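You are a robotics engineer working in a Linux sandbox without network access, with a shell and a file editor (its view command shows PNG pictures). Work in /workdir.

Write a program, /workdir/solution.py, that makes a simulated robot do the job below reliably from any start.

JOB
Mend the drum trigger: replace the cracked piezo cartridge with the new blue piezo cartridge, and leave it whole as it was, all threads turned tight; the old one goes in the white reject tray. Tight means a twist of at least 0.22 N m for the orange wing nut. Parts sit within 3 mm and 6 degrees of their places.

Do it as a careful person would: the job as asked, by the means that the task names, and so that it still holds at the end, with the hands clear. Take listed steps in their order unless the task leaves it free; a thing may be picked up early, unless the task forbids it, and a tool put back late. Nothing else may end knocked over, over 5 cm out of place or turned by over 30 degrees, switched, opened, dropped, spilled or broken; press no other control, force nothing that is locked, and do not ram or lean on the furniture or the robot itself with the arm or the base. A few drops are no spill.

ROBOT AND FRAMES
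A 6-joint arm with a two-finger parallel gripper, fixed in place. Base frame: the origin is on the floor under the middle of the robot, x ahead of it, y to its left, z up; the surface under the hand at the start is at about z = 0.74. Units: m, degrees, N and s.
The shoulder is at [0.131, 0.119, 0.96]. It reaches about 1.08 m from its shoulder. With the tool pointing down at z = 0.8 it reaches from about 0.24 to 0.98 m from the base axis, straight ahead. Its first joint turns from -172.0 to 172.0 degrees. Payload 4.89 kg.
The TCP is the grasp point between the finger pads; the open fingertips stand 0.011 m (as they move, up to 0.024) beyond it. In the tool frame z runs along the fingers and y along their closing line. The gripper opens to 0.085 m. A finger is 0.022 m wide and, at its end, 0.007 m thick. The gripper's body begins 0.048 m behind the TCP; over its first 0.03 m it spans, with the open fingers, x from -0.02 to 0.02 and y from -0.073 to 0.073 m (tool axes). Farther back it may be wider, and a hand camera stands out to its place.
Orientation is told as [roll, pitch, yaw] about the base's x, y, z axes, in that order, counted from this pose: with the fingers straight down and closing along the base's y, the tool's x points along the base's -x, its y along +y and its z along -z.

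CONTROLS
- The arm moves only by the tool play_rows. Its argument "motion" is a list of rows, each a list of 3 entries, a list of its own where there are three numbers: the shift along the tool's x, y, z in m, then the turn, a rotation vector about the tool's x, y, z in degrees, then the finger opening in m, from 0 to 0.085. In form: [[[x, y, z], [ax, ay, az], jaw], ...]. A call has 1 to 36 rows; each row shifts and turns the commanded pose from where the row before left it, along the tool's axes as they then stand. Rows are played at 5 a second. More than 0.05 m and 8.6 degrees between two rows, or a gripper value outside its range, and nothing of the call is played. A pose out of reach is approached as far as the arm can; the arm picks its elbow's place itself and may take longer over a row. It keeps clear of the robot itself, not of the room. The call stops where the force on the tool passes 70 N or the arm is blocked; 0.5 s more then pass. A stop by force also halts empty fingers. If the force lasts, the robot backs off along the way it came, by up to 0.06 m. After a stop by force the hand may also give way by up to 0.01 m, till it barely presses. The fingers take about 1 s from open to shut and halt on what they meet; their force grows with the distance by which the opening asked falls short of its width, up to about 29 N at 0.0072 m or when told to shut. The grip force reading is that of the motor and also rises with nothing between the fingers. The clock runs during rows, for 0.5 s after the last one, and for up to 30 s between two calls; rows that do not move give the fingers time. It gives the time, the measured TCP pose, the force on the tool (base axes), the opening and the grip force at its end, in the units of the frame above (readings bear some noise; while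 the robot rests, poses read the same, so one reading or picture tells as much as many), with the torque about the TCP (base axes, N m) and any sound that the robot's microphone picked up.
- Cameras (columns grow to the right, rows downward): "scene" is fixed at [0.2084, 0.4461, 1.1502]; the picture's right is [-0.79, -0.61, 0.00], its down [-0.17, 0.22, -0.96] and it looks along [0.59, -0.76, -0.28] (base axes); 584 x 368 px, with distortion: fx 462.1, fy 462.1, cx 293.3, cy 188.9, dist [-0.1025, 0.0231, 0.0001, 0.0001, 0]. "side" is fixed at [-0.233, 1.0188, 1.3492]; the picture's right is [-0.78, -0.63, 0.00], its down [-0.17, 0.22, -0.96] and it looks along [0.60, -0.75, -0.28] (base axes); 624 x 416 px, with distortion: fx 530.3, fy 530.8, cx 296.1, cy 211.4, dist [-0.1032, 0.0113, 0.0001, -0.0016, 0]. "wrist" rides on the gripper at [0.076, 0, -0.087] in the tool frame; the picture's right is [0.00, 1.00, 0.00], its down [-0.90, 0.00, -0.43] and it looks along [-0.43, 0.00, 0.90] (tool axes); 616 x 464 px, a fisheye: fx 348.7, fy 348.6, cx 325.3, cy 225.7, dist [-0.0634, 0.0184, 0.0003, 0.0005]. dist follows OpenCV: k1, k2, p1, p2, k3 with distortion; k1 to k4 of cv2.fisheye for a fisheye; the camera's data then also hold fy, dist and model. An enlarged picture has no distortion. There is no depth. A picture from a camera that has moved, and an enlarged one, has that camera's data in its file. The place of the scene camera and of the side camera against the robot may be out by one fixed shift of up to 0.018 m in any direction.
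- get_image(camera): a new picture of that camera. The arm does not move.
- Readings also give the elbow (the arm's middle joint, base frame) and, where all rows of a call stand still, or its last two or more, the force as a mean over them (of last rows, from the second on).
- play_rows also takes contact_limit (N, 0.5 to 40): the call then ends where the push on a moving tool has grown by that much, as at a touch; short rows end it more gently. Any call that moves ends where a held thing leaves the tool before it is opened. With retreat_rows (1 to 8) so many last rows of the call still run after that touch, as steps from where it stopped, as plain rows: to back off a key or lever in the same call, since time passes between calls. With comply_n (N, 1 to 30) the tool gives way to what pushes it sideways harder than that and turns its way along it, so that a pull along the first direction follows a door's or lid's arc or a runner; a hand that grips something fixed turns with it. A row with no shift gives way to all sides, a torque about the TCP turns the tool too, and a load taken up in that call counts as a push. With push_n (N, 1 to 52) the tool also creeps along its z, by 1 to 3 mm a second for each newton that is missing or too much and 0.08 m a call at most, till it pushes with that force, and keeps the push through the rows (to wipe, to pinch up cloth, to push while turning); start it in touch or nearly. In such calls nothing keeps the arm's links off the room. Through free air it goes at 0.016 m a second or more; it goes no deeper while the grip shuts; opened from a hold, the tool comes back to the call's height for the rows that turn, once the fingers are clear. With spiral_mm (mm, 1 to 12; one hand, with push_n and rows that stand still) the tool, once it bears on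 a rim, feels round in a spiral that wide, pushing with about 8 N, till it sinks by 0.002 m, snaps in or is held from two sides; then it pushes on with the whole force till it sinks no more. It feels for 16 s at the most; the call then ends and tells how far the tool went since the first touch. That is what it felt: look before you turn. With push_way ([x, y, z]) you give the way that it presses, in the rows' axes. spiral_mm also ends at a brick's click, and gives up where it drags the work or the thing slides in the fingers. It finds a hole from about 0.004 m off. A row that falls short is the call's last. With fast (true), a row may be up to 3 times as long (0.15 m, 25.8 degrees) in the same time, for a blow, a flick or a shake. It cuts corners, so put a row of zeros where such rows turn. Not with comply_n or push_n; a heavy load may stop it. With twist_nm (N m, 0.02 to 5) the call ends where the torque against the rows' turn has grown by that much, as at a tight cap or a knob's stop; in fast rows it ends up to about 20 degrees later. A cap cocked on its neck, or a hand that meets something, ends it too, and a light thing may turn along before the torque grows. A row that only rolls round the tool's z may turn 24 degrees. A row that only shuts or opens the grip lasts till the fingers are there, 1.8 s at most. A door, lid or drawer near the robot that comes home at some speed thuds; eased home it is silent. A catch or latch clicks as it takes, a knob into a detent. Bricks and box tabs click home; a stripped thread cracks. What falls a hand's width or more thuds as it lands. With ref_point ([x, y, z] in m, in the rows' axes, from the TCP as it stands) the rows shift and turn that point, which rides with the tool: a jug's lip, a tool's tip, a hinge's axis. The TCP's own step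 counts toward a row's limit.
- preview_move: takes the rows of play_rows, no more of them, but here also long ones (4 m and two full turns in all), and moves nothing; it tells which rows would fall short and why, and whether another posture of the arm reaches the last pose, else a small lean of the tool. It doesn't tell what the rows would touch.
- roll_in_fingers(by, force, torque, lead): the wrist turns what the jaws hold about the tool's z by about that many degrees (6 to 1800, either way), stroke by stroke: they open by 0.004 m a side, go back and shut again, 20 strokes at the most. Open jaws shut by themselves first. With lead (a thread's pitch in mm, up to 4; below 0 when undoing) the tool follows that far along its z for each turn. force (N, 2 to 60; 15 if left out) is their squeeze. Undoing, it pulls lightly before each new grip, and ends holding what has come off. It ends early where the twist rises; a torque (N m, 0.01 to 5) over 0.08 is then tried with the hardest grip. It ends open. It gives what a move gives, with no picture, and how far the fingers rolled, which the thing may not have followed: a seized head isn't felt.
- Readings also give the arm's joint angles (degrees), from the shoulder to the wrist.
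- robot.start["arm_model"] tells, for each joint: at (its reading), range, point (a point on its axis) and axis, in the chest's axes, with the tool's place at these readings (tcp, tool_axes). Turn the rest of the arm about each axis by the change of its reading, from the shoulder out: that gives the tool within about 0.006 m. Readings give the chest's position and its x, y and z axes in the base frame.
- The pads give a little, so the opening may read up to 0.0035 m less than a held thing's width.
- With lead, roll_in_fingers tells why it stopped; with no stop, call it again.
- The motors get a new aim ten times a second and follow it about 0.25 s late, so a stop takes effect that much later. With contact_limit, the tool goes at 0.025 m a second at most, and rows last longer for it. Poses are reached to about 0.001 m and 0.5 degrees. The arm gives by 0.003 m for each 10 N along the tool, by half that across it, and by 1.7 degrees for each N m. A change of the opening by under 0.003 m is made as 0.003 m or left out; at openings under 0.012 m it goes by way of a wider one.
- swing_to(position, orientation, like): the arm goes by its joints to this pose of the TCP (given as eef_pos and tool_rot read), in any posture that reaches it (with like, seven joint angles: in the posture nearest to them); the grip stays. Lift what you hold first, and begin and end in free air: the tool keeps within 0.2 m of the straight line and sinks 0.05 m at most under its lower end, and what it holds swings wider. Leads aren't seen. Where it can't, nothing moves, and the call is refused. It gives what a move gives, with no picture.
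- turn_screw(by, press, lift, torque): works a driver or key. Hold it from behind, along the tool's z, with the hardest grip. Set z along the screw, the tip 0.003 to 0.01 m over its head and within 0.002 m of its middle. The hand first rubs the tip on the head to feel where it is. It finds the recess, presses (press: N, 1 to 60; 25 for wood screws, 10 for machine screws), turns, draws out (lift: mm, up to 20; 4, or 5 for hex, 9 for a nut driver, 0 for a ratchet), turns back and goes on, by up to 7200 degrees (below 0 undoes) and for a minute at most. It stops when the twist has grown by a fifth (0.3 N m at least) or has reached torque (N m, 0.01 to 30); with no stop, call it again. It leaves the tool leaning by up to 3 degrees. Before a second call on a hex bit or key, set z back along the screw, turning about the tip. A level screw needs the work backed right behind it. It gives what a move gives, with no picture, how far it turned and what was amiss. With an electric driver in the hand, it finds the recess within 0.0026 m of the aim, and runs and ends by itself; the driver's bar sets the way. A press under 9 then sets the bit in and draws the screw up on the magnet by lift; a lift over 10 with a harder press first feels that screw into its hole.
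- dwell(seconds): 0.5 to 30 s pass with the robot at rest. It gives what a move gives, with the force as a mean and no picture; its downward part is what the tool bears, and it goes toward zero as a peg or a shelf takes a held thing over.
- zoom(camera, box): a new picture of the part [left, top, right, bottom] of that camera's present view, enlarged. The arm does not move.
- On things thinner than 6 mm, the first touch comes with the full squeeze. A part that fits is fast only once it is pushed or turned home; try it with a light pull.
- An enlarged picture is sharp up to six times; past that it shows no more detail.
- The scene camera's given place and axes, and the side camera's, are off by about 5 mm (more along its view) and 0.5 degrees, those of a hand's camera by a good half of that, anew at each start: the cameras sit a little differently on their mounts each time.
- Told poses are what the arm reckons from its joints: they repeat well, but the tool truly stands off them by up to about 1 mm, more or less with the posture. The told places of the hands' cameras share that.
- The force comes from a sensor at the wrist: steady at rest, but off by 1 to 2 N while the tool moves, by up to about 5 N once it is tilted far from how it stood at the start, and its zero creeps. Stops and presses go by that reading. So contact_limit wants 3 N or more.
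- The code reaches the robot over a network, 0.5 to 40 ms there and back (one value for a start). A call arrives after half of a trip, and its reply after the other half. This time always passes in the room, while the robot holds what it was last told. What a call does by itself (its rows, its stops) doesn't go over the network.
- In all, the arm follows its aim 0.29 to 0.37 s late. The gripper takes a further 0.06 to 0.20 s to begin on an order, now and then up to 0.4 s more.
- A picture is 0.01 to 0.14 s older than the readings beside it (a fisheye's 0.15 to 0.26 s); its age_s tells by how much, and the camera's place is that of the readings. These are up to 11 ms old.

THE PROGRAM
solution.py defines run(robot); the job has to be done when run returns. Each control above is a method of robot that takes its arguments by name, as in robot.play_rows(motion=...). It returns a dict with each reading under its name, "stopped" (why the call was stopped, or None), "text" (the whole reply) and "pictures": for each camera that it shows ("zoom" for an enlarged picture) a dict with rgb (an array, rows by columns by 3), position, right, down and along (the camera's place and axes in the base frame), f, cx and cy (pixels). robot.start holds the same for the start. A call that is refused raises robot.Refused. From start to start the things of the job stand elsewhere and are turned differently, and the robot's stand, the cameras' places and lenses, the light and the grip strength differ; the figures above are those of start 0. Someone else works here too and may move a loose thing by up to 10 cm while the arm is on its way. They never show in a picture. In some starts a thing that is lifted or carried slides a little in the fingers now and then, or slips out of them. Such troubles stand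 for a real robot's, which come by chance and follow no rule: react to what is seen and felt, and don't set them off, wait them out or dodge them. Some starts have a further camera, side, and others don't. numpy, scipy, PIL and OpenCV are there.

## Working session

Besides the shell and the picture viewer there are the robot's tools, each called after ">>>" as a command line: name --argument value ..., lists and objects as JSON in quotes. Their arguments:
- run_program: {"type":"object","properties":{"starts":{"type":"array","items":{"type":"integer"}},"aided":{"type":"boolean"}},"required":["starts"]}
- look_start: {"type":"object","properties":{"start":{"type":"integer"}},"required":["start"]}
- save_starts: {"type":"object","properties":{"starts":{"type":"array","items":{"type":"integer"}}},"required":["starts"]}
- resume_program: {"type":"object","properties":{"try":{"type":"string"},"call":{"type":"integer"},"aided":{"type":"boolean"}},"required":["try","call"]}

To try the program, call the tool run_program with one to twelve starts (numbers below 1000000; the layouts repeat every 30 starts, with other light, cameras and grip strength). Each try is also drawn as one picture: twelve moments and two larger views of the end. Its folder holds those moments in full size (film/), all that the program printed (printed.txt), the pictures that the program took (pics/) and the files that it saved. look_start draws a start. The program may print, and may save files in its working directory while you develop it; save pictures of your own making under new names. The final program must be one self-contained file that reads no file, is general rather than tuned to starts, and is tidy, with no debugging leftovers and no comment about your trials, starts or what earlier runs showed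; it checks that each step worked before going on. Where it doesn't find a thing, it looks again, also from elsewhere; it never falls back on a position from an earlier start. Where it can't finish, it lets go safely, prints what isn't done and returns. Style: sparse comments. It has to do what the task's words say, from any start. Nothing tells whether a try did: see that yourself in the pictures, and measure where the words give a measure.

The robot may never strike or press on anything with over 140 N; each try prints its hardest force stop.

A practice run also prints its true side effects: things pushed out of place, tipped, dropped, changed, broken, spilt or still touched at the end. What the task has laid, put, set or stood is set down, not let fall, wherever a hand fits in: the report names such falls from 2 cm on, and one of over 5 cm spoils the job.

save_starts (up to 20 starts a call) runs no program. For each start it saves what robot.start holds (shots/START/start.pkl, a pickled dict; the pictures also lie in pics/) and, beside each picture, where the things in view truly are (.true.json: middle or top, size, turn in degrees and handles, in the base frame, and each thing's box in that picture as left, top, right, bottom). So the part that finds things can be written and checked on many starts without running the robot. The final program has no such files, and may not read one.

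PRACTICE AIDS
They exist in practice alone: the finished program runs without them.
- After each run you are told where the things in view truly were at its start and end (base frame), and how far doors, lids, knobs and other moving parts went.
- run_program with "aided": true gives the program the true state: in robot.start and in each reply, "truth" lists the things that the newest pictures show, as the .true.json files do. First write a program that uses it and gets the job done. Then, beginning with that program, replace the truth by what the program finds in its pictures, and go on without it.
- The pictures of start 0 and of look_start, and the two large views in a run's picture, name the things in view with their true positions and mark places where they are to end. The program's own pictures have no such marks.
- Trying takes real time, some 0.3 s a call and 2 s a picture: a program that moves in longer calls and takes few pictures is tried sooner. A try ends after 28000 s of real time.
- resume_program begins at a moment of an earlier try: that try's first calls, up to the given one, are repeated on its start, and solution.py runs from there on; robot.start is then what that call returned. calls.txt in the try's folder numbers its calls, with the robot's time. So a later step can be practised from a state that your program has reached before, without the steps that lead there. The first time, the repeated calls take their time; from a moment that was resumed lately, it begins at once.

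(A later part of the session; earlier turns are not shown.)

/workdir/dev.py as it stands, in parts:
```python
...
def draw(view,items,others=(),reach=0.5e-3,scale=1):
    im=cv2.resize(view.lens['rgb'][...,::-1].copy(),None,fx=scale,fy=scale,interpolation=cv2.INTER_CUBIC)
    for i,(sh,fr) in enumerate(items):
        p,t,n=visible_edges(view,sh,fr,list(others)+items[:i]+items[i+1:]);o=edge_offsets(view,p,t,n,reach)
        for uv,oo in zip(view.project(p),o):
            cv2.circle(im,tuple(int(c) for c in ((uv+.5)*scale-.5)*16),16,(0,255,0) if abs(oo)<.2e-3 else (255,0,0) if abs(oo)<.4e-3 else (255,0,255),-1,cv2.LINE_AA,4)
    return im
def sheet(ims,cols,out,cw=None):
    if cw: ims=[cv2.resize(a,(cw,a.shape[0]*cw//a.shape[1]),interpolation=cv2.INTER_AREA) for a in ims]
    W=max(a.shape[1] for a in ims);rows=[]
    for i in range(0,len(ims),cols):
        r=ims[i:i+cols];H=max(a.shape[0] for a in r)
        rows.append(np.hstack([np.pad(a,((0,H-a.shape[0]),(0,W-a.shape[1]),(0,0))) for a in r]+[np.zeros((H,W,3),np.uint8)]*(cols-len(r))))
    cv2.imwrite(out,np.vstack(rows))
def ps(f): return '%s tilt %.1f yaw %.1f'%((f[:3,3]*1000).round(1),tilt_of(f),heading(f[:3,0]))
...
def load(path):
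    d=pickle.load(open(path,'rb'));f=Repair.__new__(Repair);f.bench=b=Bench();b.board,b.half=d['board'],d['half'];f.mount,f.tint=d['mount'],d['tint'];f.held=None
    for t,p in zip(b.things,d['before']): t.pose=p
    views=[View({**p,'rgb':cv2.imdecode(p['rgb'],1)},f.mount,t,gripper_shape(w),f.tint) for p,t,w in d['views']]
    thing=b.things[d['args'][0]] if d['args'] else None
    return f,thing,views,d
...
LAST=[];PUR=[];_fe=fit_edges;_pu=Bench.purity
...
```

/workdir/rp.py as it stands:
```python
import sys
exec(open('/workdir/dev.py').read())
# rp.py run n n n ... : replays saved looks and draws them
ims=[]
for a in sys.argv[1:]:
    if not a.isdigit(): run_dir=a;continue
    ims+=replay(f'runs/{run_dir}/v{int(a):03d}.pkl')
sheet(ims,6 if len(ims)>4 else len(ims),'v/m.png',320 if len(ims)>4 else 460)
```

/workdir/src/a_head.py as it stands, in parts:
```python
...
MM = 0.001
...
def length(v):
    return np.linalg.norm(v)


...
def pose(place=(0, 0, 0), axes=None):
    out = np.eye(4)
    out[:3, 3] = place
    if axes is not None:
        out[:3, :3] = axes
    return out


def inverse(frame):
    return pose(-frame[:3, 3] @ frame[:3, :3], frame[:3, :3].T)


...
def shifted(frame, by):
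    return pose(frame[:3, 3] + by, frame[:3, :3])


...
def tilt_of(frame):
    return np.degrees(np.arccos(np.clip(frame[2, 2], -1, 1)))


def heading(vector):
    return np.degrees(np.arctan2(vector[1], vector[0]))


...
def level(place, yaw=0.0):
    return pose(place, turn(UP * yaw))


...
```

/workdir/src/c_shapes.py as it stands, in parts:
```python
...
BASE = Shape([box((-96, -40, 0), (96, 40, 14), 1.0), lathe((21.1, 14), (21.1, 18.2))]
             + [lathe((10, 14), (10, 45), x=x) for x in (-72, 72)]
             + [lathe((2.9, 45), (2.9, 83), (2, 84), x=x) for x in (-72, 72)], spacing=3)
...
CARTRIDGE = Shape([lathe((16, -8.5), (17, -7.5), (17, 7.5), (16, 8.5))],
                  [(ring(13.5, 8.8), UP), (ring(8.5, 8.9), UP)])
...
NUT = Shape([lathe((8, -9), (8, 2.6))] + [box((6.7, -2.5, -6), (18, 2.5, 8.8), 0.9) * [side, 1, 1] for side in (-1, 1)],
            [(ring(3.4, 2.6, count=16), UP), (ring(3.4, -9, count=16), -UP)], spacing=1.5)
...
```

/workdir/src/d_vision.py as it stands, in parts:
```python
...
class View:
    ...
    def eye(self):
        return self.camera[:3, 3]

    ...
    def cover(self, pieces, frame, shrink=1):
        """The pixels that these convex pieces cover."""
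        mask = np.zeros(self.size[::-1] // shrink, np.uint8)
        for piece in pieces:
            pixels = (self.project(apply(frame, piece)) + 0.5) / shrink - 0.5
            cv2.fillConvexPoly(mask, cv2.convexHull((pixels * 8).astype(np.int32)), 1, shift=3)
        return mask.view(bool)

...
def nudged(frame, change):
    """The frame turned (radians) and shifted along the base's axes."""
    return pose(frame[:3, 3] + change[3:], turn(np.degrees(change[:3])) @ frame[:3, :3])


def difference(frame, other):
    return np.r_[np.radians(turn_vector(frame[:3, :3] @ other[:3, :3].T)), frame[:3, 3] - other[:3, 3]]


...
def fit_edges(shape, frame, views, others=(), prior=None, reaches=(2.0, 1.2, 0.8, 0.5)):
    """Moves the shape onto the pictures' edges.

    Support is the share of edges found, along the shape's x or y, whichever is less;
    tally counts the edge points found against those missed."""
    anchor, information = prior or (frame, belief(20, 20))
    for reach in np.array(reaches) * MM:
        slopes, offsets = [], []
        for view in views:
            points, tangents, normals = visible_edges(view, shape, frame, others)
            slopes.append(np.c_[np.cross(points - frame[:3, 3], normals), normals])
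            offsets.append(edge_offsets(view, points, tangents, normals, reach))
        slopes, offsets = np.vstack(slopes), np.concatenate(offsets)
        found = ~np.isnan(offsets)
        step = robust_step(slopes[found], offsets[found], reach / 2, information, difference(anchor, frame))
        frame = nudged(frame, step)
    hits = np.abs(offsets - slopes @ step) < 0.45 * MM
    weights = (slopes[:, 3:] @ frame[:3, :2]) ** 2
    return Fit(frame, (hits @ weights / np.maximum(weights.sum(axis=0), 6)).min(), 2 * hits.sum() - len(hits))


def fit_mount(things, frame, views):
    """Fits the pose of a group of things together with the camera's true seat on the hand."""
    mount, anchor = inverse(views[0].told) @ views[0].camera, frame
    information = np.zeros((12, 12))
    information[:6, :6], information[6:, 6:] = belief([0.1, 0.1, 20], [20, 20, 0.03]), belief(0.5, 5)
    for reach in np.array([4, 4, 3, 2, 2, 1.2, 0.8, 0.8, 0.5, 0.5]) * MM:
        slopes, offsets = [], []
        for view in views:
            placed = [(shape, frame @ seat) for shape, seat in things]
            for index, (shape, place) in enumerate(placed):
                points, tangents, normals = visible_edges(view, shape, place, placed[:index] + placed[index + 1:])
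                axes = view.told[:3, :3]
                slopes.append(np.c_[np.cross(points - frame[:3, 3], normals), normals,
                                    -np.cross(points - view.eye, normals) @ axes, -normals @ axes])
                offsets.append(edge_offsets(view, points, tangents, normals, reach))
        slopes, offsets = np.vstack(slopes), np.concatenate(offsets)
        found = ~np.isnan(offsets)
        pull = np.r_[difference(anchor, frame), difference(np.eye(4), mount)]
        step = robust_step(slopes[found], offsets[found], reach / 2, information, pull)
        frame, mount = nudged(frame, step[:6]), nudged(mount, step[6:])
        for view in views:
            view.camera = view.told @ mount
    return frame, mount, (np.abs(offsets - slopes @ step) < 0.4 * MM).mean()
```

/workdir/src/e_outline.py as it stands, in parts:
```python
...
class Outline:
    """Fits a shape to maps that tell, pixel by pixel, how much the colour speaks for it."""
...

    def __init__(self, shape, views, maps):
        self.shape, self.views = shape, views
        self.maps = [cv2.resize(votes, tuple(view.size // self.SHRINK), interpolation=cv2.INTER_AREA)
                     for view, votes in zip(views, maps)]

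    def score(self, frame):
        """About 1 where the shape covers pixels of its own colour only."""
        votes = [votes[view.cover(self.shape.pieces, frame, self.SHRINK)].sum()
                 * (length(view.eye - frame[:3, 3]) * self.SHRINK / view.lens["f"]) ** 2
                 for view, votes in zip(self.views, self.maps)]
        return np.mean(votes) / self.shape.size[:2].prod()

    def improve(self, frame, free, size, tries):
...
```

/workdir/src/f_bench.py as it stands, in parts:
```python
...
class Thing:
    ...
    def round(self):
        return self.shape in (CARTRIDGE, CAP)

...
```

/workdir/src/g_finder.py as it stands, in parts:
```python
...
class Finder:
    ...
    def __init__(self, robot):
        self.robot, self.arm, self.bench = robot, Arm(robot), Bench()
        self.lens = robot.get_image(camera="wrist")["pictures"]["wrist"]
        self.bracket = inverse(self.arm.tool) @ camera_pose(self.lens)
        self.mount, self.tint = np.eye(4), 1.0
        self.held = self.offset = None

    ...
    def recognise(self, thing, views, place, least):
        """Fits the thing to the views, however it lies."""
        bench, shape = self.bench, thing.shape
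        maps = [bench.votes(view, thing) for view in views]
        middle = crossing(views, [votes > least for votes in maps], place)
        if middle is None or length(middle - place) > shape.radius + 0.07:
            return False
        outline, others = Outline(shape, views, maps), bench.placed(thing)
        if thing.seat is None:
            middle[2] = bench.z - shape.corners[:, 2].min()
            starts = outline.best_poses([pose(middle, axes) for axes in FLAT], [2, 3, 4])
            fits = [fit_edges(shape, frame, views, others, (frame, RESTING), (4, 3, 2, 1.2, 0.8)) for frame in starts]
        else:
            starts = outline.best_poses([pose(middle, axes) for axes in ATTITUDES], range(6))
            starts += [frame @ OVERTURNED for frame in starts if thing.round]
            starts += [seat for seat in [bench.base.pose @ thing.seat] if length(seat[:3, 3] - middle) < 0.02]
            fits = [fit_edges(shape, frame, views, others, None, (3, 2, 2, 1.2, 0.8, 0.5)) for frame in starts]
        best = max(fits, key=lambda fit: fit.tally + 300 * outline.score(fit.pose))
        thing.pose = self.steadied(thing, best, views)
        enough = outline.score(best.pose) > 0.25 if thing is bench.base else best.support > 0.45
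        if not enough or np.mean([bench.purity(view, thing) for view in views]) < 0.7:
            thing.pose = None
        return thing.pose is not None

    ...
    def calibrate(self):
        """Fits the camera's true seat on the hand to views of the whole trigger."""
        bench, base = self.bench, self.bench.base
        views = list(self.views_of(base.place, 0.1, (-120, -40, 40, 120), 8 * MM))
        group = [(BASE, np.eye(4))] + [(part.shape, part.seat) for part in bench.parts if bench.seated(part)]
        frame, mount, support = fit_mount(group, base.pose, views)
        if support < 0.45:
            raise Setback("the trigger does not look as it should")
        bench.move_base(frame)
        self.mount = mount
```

```bash
cd /workdir && for s in 1 3 4; do echo == $s; grep -B3 -A14 "stop.*left the tool\|!! seat Slipped" runs/014_start$s/log.txt | grep -v "^--" | cut -c1-170 | head -42; done
```

```text
== 1
  640| 547   > take plate =  offset [-0.8 -0.2 18.5] t179.9 y-179.9
  640| 547   seat plate
  642| 548      stop {'contact_limit': 15} stopped in row 3: the held thing left th at [543.4 180.9 783.2] 90.3 goal [544.1 181.4 783.6] F [-0.2, 0.2, -1.3] Tz -0.01 w 0.
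  642| 548   !! seat Slipped('it slipped out of the fingers')
  642| 548  !! install Slipped('it slipped out of the fingers')
  642| 548  free_hand
  646| 550  take_stock
  651| 554   search plate 
  661| 561    > inspect plate [543 180 757] 0.50 = False #62 sup 0.16 None
  672| 569    > inspect plate [653   9 757] 0.50 = False #63 sup 0.00 None
  682| 577    > inspect plate [544 182 765] 0.20 = False #64 sup 0.18 None
  696| 588    > inspect plate [543 181 757] 0.50 = True #65 sup 0.88 0.99 0.95 0.99 [543.5 181.6 752.8] t0.0 y90.2
  696| 588   > search plate  = True
  699| 591   > confirm base = True #66 sup 0.64 1.0 [615.9 -38.3 748.8] t0.1 y90.2
  699| 592   > confirm cap = True #67 sup 1.00 1.0 [616.0 -39.7 783.8] t0.0 y85.9
  699| 592  install plate
  699| 592   close_on plate grasp(yaw90 lean0 w44.0 o64 sq1)
  707| 597    > confirm plate = True #68 sup 0.89 0.99 [543.7 181.5 752.8] t0.0 y90.2
  883| 739   > take plate =  offset [0.2 -0.4 18.5] t179.8 y179.9
  883| 739   seat plate
  886| 742      stop {} stopped in row 8: the held thing left th at [572.4  91.8 828.2] 90.0 goal [615.2 -38.6 867.4] F [0.2, 0.7, -0.5] Tz 0.01 w 0.0125
  886| 742   !! seat Slipped('it slipped out of the fingers')
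  886| 742  !! install Slipped('it slipped out of the fingers')
  886| 742  free_hand
  891| 744  take_stock
  896| 747   search plate 
  906| 755    > inspect plate [575 107 757] 0.50 = True #99 sup 0.87 0.99 0.96 0.99 [573.5 109.0 762.2] t5.6 y86.6
  906| 755   > search plate  = True
  909| 757   > confirm base = True #100 sup 0.90 1.0 [615.8 -38.5 748.9] t0.1 y90.2
  909| 758   > confirm cap = True #101 sup 1.00 1.0 [616.0 -39.8 783.9] t0.0 y86.2
  909| 758  remove plate
  909| 759   close_on plate grasp(yaw87 lean6 w44.0 o56 sq1)
  917| 763    > confirm plate = True #102 sup 1.00 0.99 [573.7 108.8 762.2] t5.6 y86.6
  921| 766    > confirm plate = True #103 sup 1.00 1.0 [573.7 108.8 762.2] t5.6 y86.6
  928| 772    > confirm plate = True #104 sup 0.97 1.0 [573.7 108.8 762.2] t5.6 y86.6
  928| 772   > take plate =  offset [0.1 -0.2 19.9] t179.7 y-180.0
 1036| 857   > take plate =  offset [0.2 -0.3 18.7] t179.9 y180.0
 1036| 857   seat plate
 1038| 859      stop {} stopped in row 5: the held thing left th at [563.4 121.7 797.3] 90.0 goal [615.4 -38.2 867.6] F [-0.4, 0.2, -0.5] Tz 0.02 w 0.0081
 1038| 859   !! seat Slipped('it slipped out of the fingers')
 1038| 859  !! install Slipped('it slipped out of the fingers')
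 1038| 859  free_hand
== 3
  695| 604   > take plate =  offset [-0.0 -0.1 18.5] t179.9 y-179.9
  695| 604   seat plate
  698| 606      stop {} stopped in row 5: the held thing left th at [654.   65.7 796.5] 90.7 goal [714.  -90.6 867. ] F [0.4, 0.5, 1.0] Tz 0.01 w 0.0192
  698| 606   !! seat Slipped('it slipped out of the fingers')
  698| 606  !! install Slipped('it slipped out of the fingers')
  698| 606  free_hand
  702| 608  take_stock
  707| 611   search plate 
  717| 619    > inspect plate [639 104 756] 0.50 = False #69 sup 0.16 None
  726| 627    > inspect plate [549 213 757] 0.50 = False #70 sup 0.10 None
  736| 635    > inspect plate [654  66 778] 0.20 = False #71 sup 0.24 None
  750| 648    > inspect plate [639 105 756] 0.50 = True #72 sup 0.86 0.99 0.95 0.99 [639.0 106.4 752.5] t0.0 y91.0
  750| 648   > search plate  = True
  753| 651   > confirm base = True #73 sup 0.91 1.0 [714.2 -90.3 748.5] t0.1 y90.5
  753| 652   > confirm cap = True #74 sup 1.00 1.0 [714.5 -91.6 783.5] t0.0 y85.4
  753| 652  install plate
  753| 652   close_on plate grasp(yaw91 lean0 w44.0 o64 sq1)
  758| 655    > confirm plate = True #75 sup 0.90 0.99 [638.9 106.7 752.5] t0.0 y90.9
== 4
  655| 575   > take plate =  offset [-0.0 -0.0 19.0] t179.9 y179.9
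  655| 575   seat plate
  658| 578      stop {} stopped in row 7: the held thing left th at [720.2 200.  825.9] 90.2 goal [765.9  61.2 868.2] F [-0.3, 0.7, -0.7] Tz 0.0 w 0.0216
  658| 578   !! seat Slipped('it slipped out of the fingers')
  658| 578  !! install Slipped('it slipped out of the fingers')
  658| 578  free_hand
  662| 580  take_stock
  667| 584   search plate 
  677| 592    > inspect plate [716 214 757] 0.50 = False #71 sup 0.13 None
  686| 600    > inspect plate [720 200 807] 0.20 = False #72 sup 0.42 None
  700| 610    > inspect plate [716 214 757] 0.50 = False #73 sup 0.19 None
  710| 618    > inspect plate [598 363 757] 0.50 = False #74 sup 0.02 None
  727| 632    > inspect plate [594 364 757] 0.50 = False #75 sup 0.03 None
  744| 647    > inspect plate [714 164 757] 0.50 = False #76 sup 0.12 None
  765| 662    > inspect plate [564 338 757] 0.30 = False #77 sup 0.02 None
  776| 670    > inspect plate [503  56 757] 0.30 = False #78 sup 0.04 None
  785| 679    > inspect plate [511 173 757] 0.30 = False #79 sup 0.00 None
  795| 687    > inspect plate [714 164 757] 0.30 = False #80 sup 0.12 None
 1190| 983   > take plate =  offset [0.3 0.0 19.3] t179.8 y-179.6
 1190| 983   seat plate
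 1192| 985      stop {'contact_limit': 15} stopped in row 3: the held thing left th at [694.4 280.6 785.3] 90.3 goal [695.  280.7 785.4] F [-0.8, 0.1, -1.3] Tz 0.01 w 0.0
 1192| 985   !! seat Slipped('it slipped out of the fingers')
 1192| 985  !! install Slipped('it slipped out of the fingers')
 1192| 985  free_hand
 1196| 986  take_stock
 1202| 990   search plate 
 1212| 997    > inspect plate [694 279 757] 0.50 = False #130 sup 0.15 None
 1221|1004    > inspect plate [598 363 757] 0.50 = False #131 sup 0.12 None
 1231|1011    > inspect plate [694 280 766] 0.20 = True #132 sup 0.87 0.99 0.96 1.0 [694.8 280.5 753.1] t0.0 y90.3
 1231|1011   > search plate  = True
 1234|1014   > confirm base = True #133 sup 0.74 1.0 [765.8 61.4 749.2] t0.1 y90.3
 1234|1015   > confirm cap = True #134 sup 1.00 0.99 [766.0 60.7 784.2] t0.0 y86.2
 1234|1015  install plate
 1234|1015   close_on plate grasp(yaw90 lean0 w44.0 o64 sq1)
 1239|1017    > confirm plate = True #135 sup 0.79 0.99 [694.9 280.6 753.1] t0.0 y90.3
 1243|1019    > confirm plate = True #136 sup 0.92 0.99 [694.4 280.5 753.1] t0.0 y90.3
```

```bash
cd /workdir && python3 rp.py 014_start1 62 014_start3 69 014_start4 71 72
```

```text
runs/014_start1/v062.pkl inspect strike plate True was False [544.2 181.4 748.5] tilt 2.7 yaw 89.6 sup 0.46 tally -45 [0.99, 0.96, 1.0] 0.7s
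runs/014_start3/v069.pkl inspect strike plate False was False [644.2 108.7 721.6] tilt 170.1 yaw -88.6 sup 0.16 tally -298 [] 0.6s
runs/014_start4/v071.pkl inspect strike plate True was False [715.  214.1 761.6] tilt 5.4 yaw 88.8 sup 0.86 tally 483 [0.99, 0.97, 1.0] 0.7s
runs/014_start4/v072.pkl inspect strike plate False was False [720.8 215.  718.7] tilt 9.4 yaw 89.5 sup 0.36 tally -141 [] 0.7s
```

View /workdir/v/m.png

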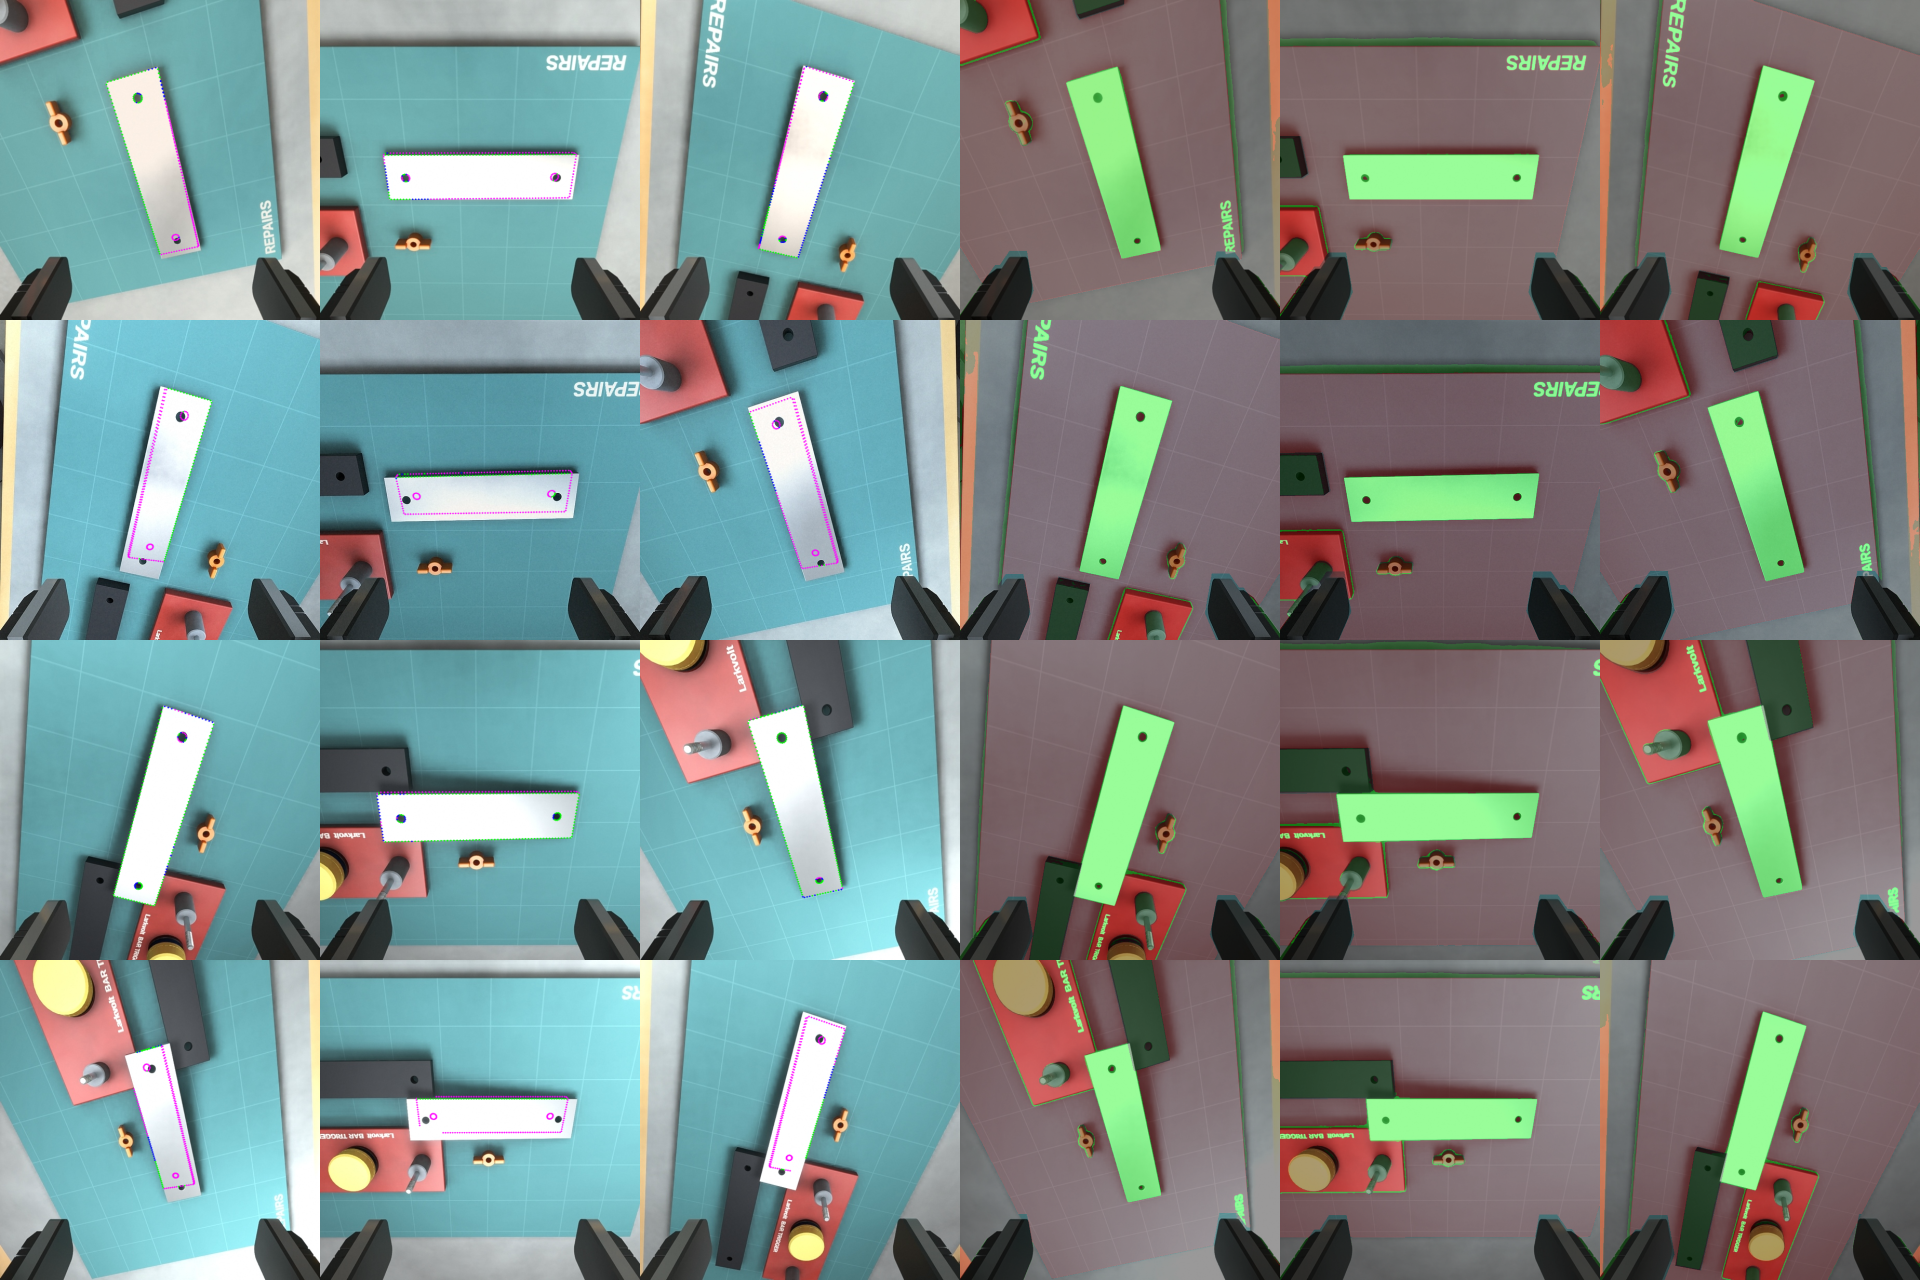

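```bash
cd /workdir && python3 - <<'E'
def sub(f,a,b):
    s=open(f).read(); assert s.count(a)>=1,(f,a); open(f,'w').write(s.replace(a,b))
sub('src/e_outline.py','''    def __init__(self, shape, views, maps):
        self.shape, self.views = shape, views
        self.maps = [cv2.resize(votes, tuple(view.size // self.SHRINK), interpolation=cv2.INTER_AREA)
                     for view, votes in zip(views, maps)]
''','''    def __init__(self, shape, views, maps, middle):
        self.shape, self.views = shape, views
        self.maps = [cv2.resize(votes, tuple(view.size // self.SHRINK), interpolation=cv2.INTER_AREA)
                     * (length(view.eye - middle) * self.SHRINK / view.lens["f"]) ** 2 / shape.size[:2].prod()
                     for view, votes in zip(views, maps)]
''')
sub('src/e_outline.py','''        votes = [votes[view.cover(self.shape.pieces, frame, self.SHRINK)].sum()
                 * (length(view.eye - frame[:3, 3]) * self.SHRINK / view.lens["f"]) ** 2
                 for view, votes in zip(self.views, self.maps)]
        return np.mean(votes) / self.shape.size[:2].prod()
''','''        return np.mean([votes[view.cover(self.shape.pieces, frame, self.SHRINK)].sum()
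                        for view, votes in zip(self.views, self.maps)])
''')
sub('src/g_finder.py','Outline(shape, views, maps)','Outline(shape, views, maps, middle)')
E
cat > reg.py <<'E'
import sys
exec(open('/workdir/dev.py').read())
# reg.py globs... : replays all saved inspects, prints one line each
only=[a for a in sys.argv[1:] if not a[0].isdigit()]
for g in [a for a in sys.argv[1:] if a[0].isdigit()]:
  for p in sorted(glob.glob(f'runs/{g}/v*.pkl')):
    d=pickle.load(open(p,'rb'))
    if d['name']!='inspect' or len(d['views'])<3: continue
    f,thing,views,d=load(p)
    if only and not any(o in thing.name for o in only): continue
    thing.pose=None;r=f.recognise(thing,views,d['args'][1],(d['args'][2:] or [.5])[0])
    s=max(LAST,key=lambda q:q.tally) if LAST else None
    q=thing.pose if r else s.pose if s else None
    print(p[5:-4].replace('_start','/'),thing.name.split()[-1 if thing.shape not in(NUT,CARTRIDGE) else 0],'TF'[not d['result']]+'TF'[not r],(d['args'][1]*1e3).astype(int),'' if q is None else '%s t%.0f y%.0f s%.2f n%d'%((q[:3,3]*1e3).astype(int),tilt_of(q),heading(q[:3,0]),s.support,s.tally),min(PUR,default=''));del LAST[:],PUR[:]
E
python3 reg.py '014*' > /tmp/reg.txt; wc -l /tmp/reg.txt; awk '$3!="FF"' /tmp/reg.txt | cut -c1-100; echo; awk '$3=="FF"' /tmp/reg.txt | grep "s0.[3-9]\|s1" | cut -c1-100
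```

```text
152 /tmp/reg.txt
014/0/v001 base TT [739 -89 756] [765 -88 748] t0 y90 s0.10 n-759 1.0
014/0/v003 tray TT [ 798 -320  756] [ 795 -314  759] t0 y90 s0.77 n429 0.98
014/0/v004 new TT [ 611 -109  756] [ 605 -113  757] t0 y149 s0.99 n424 0.97
014/1/v001 base TT [589 -36 756] [616 -38 748] t0 y90 s0.15 n-771 0.82
014/1/v003 tray TT [ 647 -269  756] [ 645 -264  759] t0 y90 s0.72 n363 0.98
014/1/v004 new TT [ 501 -266  756] [ 503 -276  757] t0 y84 s1.00 n430 0.96
014/1/v062 plate FT [542 180 756] [543 181 752] t0 y90 s0.86 n470 0.95
014/1/v064 plate FT [543 181 764] [543 181 752] t0 y90 s0.87 n488 0.96
014/1/v065 plate TT [542 180 756] [543 181 752] t0 y-90 s0.88 n545 0.96
014/1/v099 plate TT [574 107 756] [573 109 762] t6 y87 s0.88 n530 0.96
014/2/v001 base TT [744   9 757] [766  10 749] t0 y90 s0.15 n-798 0.93
014/2/v003 tray TT [ 798 -220  757] [ 795 -214  760] t0 y90 s0.66 n341 0.97
014/2/v004 new TT [ 581 -185  757] [ 578 -187  756] t30 y-76 s1.00 n416 0.98
014/3/v001 base TT [689 -91 756] [714 -90 748] t0 y90 s0.16 n-817 0.96
014/3/v003 tray TT [ 748 -322  756] [ 745 -315  759] t0 y90 s0.69 n349 0.97
014/3/v004 new TT [ 552 -197  756] [ 551 -206  757] t0 y112 s0.99 n422 0.96
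014/3/v069 plate FT [638 104 756] [639 106 752] t0 y-89 s0.90 n563 0.95
014/3/v070 plate FT [548 212 756] [639 106 757] t12 y-90 s0.48 n51 0.97
014/3/v071 plate FT [653  65 777] [639 106 752] t0 y-89 s0.87 n462 0.96
014/3/v072 plate TT [638 104 756] [638 106 752] t0 y91 s0.86 n472 0.95
014/3/v076 plate FT [691 157 756] [691 171 752] t0 y92 s0.88 n543 0.95
014/3/v079 plate FT [691 157 756] [691 171 752] t0 y-88 s0.89 n555 0.95
014/3/v081 plate FT [694 121 756] [691 171 752] t0 y92 s0.81 n389 0.96
014/3/v090 plate FT [694 121 756] [691 171 752] t0 y92 s0.80 n418 0.95
014/3/v096 plate FT [690 157 756] [691 171 752] t0 y92 s0.84 n503 0.95
014/3/v098 plate FT [691 157 756] [691 171 752] t0 y92 s0.84 n481 0.95
014/3/v100 plate FT [694 120 756] [691 171 752] t0 y92 s0.82 n470 0.95
014/3/v109 plate FT [694 120 756] [691 171 752] t0 y92 s0.83 n426 0.95
014/3/v115 plate FT [690 157 756] [691 171 752] t0 y92 s0.88 n537 0.95
014/3/v118 plate FT [691 157 756] [691 171 752] t0 y92 s0.87 n533 0.95
014/3/v120 plate FT [694 122 756] [691 171 752] t0 y92 s0.80 n393 0.95
014/3/v128 plate FT [694 122 756] [691 171 752] t0 y92 s0.79 n364 0.95
014/3/v134 plate FT [690 157 756] [691 171 752] t0 y-88 s0.84 n495 0.95
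014/3/v137 plate FT [691 157 756] [691 171 752] t0 y-88 s0.86 n511 0.95
014/3/v139 plate FT [694 121 756] [691 171 752] t0 y92 s0.78 n354 0.95
014/3/v148 plate FT [693 121 756] [691 171 752] t0 y92 s0.83 n455 0.95
014/3/v154 plate FT [691 157 756] [691 171 752] t0 y92 s0.88 n539 0.95
014/3/v157 plate FT [691 157 756] [691 171 752] t0 y92 s0.88 n543 0.95
014/3/v158 plate FT [694 122 756] [691 171 752] t0 y92 s0.79 n356 0.95
014/3/v167 plate FT [694 122 756] [691 171 752] t0 y92 s0.81 n392 0.95
014/3/v173 plate TT [691 157 756] [691 171 752] t0 y92 s0.80 n412 0.95
014/4/v001 base TT [741  61 757] [767  60 749] t0 y90 s0.15 n-832 0.89
014/4/v003 tray TT [ 673 -189  757] [ 673 -183  760] t0 y161 s0.62 n265 0.98
014/4/v004 new TT [582 -33 757] [578 -34 755] t28 y-19 s0.98 n406 0.98
014/4/v071 plate FT [716 213 757] [714 214 761] t5 y89 s0.86 n483 0.97
014/4/v072 plate FT [720 200 806] [714 214 761] t6 y89 s0.86 n456 0.98
014/4/v073 plate FT [716 214 757] [714 214 761] t5 y89 s0.84 n455 0.97
014/4/v076 plate FT [714 163 757] [714 214 761] t5 y89 s0.90 n564 0.96
014/4/v080 plate FT [714 164 757] [714 214 762] t5 y89 s0.84 n504 0.97
014/4/v087 plate FT [716 214 757] [715 214 761] t5 y89 s0.86 n475 0.97
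014/4/v089 plate TT [720 200 806] [715 214 761] t5 y89 s0.85 n448 0.98
014/4/v093 plate FT [716 213 757] [714 214 761] t6 y89 s0.87 n491 0.97
014/4/v095 plate FT [715 214 756] [714 214 761] t5 y89 s0.89 n558 0.97
014/4/v096 plate FT [716 214 757] [714 214 762] t6 y89 s0.87 n497 0.97
014/4/v098 plate FT [714 168 757] [714 214 761] t5 y89 s0.90 n562 0.97
014/4/v102 plate FT [714 168 757] [714 214 762] t5 y89 s0.92 n593 0.96
014/4/v109 plate FT [716 213 757] [714 214 761] t5 y89 s0.78 n408 0.97
014/4/v111 plate TT [715 214 756] [714 214 761] t5 y-91 s0.87 n497 0.97
014/4/v130 plate FT [694 278 757] [694 280 753] t0 y90 s0.86 n499 0.96
014/4/v132 plate TT [694 280 765] [694 280 753] t0 y90 s0.87 n529 0.97
014/8/v001 base TT [781 -91 756] [812 -94 748] t0 y90 s0.11 n-924 0.93
014/8/v002 base TT [782 -92 756] [812 -94 748] t0 y90 s0.11 n-833 0.92
014/8/v003 base TT [781 -92 756] [812 -94 748] t0 y90 s0.14 n-882 0.92

014/3/v078 plate FF [638 106 752] [691 171 756] t12 y92 s0.30 n57 
014/3/v117 plate FF [638 106 752] [691 171 755] t12 y92 s0.33 n3 
014/3/v127 plate FF [ 754 -265  756] [ 759 -327  682] t83 y-9 s0.30 n-61 
014/3/v129 plate FF [ 723 -140  756] [617 -91 751] t46 y-89 s0.45 n0 
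014/3/v136 plate FF [638 106 752] [691 171 756] t12 y-88 s0.31 n61 
```

```bash
cd /workdir && cat > /tmp/c.py <<'E'
exec(open('/workdir/dev.py').read())
f,thing,views,d=load('runs/014_start8/v001.pkl');b=f.bench
group=[(BASE,np.eye(4))]+[(p.shape,p.seat) for p in b.parts if p is not b.new]
for z in (-15,-10,-5,0,5,10,15):
    for v in views: v.camera=v.told@pose([0,0,z*MM])
    t=time.time();fr,m,s=fit_mount(group,level([.812,-.092,b.z],90),views)
    print(z,ps(fr),(difference(m,np.eye(4))*np.r_[[57.3]*3,[1e3]*3]).round(2),round(s,2),'%.1fs'%(time.time()-t))
    if z==0: ims=[draw(v,[(s_,fr@q) for s_,q in group]) for v in views]
sheet(ims,3,'v/m.png')
E
python3 /tmp/c.py
```

```text
-15 [814.3 -90.6 748.8] tilt 0.2 yaw 89.9 [ -0.2    0.17   0.09   0.24  -0.23 -10.74] 0.39 0.5s
-10 [815.4 -91.6 748.8] tilt 0.1 yaw 90.0 [-0.17  0.21  0.09  0.04  4.03 -8.08] 0.47 0.4s
-5 [815.5 -90.8 748.8] tilt 0.1 yaw 89.9 [-0.16  0.22  0.11 -0.04  6.49 -4.05] 0.62 0.5s
0 [815.2 -90.2 748.8] tilt 0.1 yaw 90.0 [-0.08  0.19  0.08  0.16  6.6  -3.25] 0.67 0.5s
5 [815.2 -90.2 748.8] tilt 0.1 yaw 90.0 [-0.08  0.19  0.08  0.16  6.59 -3.23] 0.67 0.5s
10 [815.2 -90.2 748.8] tilt 0.1 yaw 89.9 [-0.08  0.19  0.08  0.15  6.59 -3.27] 0.68 0.5s
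15 [814.9 -90.5 748.8] tilt 0.0 yaw 90.1 [ 1.53 -0.35 -0.26  2.26 10.7   0.22] 0.36 0.5s
```

```bash
cd /workdir && python3 - <<'E'
def sub(f,a,b):
    s=open(f).read(); assert s.count(a)>=1,(f,a); open(f,'w').write(s.replace(a,b))
sub('src/d_vision.py','''def fit_mount(things, frame, views):
    """Fits the pose of a group of things together with the camera's true seat on the hand."""
    mount, anchor = inverse(views[0].told) @ views[0].camera, frame
''','''def fit_mount(things, frame, views, mount):
    """Fits the pose of a group of things together with the camera's true seat on the hand."""
    anchor = frame
''')
sub('src/d_vision.py','''    for reach in np.array([4, 4, 3, 2, 2, 1.2, 0.8, 0.8, 0.5, 0.5]) * MM:
        slopes, offsets = [], []
        for view in views:
''','''    for reach in np.array([8, 6, 4, 4, 3, 2, 2, 1.2, 0.8, 0.8, 0.5, 0.5]) * MM:
        slopes, offsets = [], []
        for view in views:
            view.camera = view.told @ mount
''')
sub('src/d_vision.py','''        for view in views:
            view.camera = view.told @ mount
    return frame''','''    return frame''')
sub('src/g_finder.py','''        frame, mount, support = fit_mount(group, base.pose, views)
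''','''        starts = [pose(9 * MM * way) for way in (np.zeros(3), *np.eye(3), *-np.eye(3))]
        frame, mount, support = max((fit_mount(group, base.pose, views, start) for start in starts), key=lambda fit: fit[2])
''')
E
cat > /tmp/c.py <<'E'
exec(open('/workdir/dev.py').read())
rng=np.random.default_rng(0)
for s in (0,1,2,3,4):
    f,thing,views,d=load(f'runs/014_start{s}/v002.pkl');b=f.bench
    group=[(BASE,np.eye(4))]+[(p.shape,p.seat) for p in b.parts if p is not b.new]
    true=[v.told@d['mount'] for v in views];out=[]
    for k in range(4):
        e=nudged(np.eye(4),rng.normal(size=6)*[.006,.006,.006,.005,.005,.007])
        for v,c in zip(views,true): v.told=c@inverse(e)
        fr0=shifted(d['after'][0],np.r_[rng.normal(size=2)*.004,0])
        R=[fit_mount(group,fr0,views,pose(9*MM*w)) for w in (np.zeros(3),*np.eye(3),*-np.eye(3))]
        fr,m,su=max(R,key=lambda q:q[2])
        print(s,(e[:3,3]*1e3).round(),' '.join('%.2f'%q[2] for q in R),'err',(difference(m,e)*np.r_[[57.3]*3,[1e3]*3]).round(1),((fr-d['after'][0])[:2,3]*1e3).round(1))
E
time python3 /tmp/c.py
```

```text
0 [ 1. -3.  3.] 0.70 0.36 0.40 0.70 0.34 0.34 0.70 err [-0.   0.1 -0.3 -0.3 -0.  -0.1] [ 0. -0.]
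0 [  0. -12.  -2.] 0.30 0.19 0.27 0.26 0.15 0.70 0.39 err [ 0.   0.  -0.1 -0.   0.1 -0.1] [0. 0.]
0 [ 5. -1. 10.] 0.70 0.70 0.29 0.70 0.19 0.30 0.70 err [-0.   0.1 -0.3 -0.3  0.  -0.1] [ 0. -0.]
0 [-5. -2.  2.] 0.70 0.18 0.22 0.36 0.70 0.70 0.70 err [-0.  -0.1  0.2  0.4 -0.  -0.1] [ 0. -0.]
1 [ 2. -3. -1.] 0.74 0.42 0.37 0.73 0.30 0.42 0.73 err [ 0.  -0.  -0.1  0.1  0.1 -0.2] [-0.  0.]
1 [ 4.  1. -2.] 0.36 0.42 0.29 0.36 0.26 0.21 0.26 err [-0.   0.  -0.2  0.1 -2.3 -1.3] [1.2 2.2]
1 [-6. -0.  5.] 0.74 0.27 0.33 0.74 0.37 0.74 0.74 err [-0.  -0.1  0.1  0.4  0.  -0.2] [-0.  0.]
1 [-3. -2. -8.] 0.42 0.37 0.35 0.37 0.38 0.41 0.41 err [ 0.  -0.2  0.4  3.1  0.5  0.1] [1.9 1.8]
2 [  7.   3. -15.] 0.74 0.74 0.37 0.74 0.22 0.38 0.74 err [-0.   0.2 -0.6 -0.8  0.  -0. ] [-0. -0.]
2 [-7. -3.  7.] 0.70 0.17 0.32 0.44 0.73 0.40 0.70 err [-0.   0.2 -0.5 -0.7  0.  -0.1] [0. 0.]
2 [-5. -6.  4.] 0.41 0.27 0.31 0.44 0.73 0.74 0.74 err [ 0.  -0.1  0.   0.2  0.  -0.1] [0. 0.]
2 [ 8. -2. -5.] 0.40 0.74 0.32 0.25 0.12 0.30 0.21 err [ 0.  -0.1  0.2  0.4  0.  -0. ] [0. 0.]
3 [-7.  3.  7.] 0.40 0.12 0.31 0.40 0.77 0.30 0.39 err [-0.  -0.2  0.4  0.6 -0.  -0. ] [-0.  0.]
3 [  3. -11.   3.] 0.34 0.26 0.17 0.32 0.32 0.77 0.44 err [-0.  0. -0.  0. -0. -0.] [-0.  0.]
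3 [-4.  7.  5.] 0.43 0.19 0.78 0.41 0.41 0.24 0.39 err [-0.   0.  -0.1 -0.1 -0.  -0. ] [-0.  0.]
3 [-7. -1. -5.] 0.41 0.21 0.23 0.34 0.41 0.41 0.40 err [-0.1 -0.3  0.  -1.3 -0.5 -1.2] [-2.3  1.5]
4 [1. 2. 9.] 0.71 0.39 0.71 0.71 0.59 0.37 0.71 err [ 0.  -0.1  0.2  0.4  0.1 -0.2] [-0.  0.]
4 [6. 2. 3.] 0.71 0.71 0.32 0.71 0.24 0.36 0.72 err [ 0.  -0.4  0.7  1.4  0.2 -0.3] [-0.   0.1]
4 [-1. -4.  8.] 0.71 0.21 0.43 0.71 0.71 0.71 0.71 err [-0.  -0.3  0.5  0.8 -0.  -0.2] [-0.  0.]
4 [-7.  2. -1.] 0.37 0.16 0.16 0.37 0.52 0.33 0.32 err [-0.1 -0.   0.  -0.1  0.  -2.2] [ 0.1 -9.3]
real	1m47.198s
user	1m47.470s
sys	0m0.108s
```

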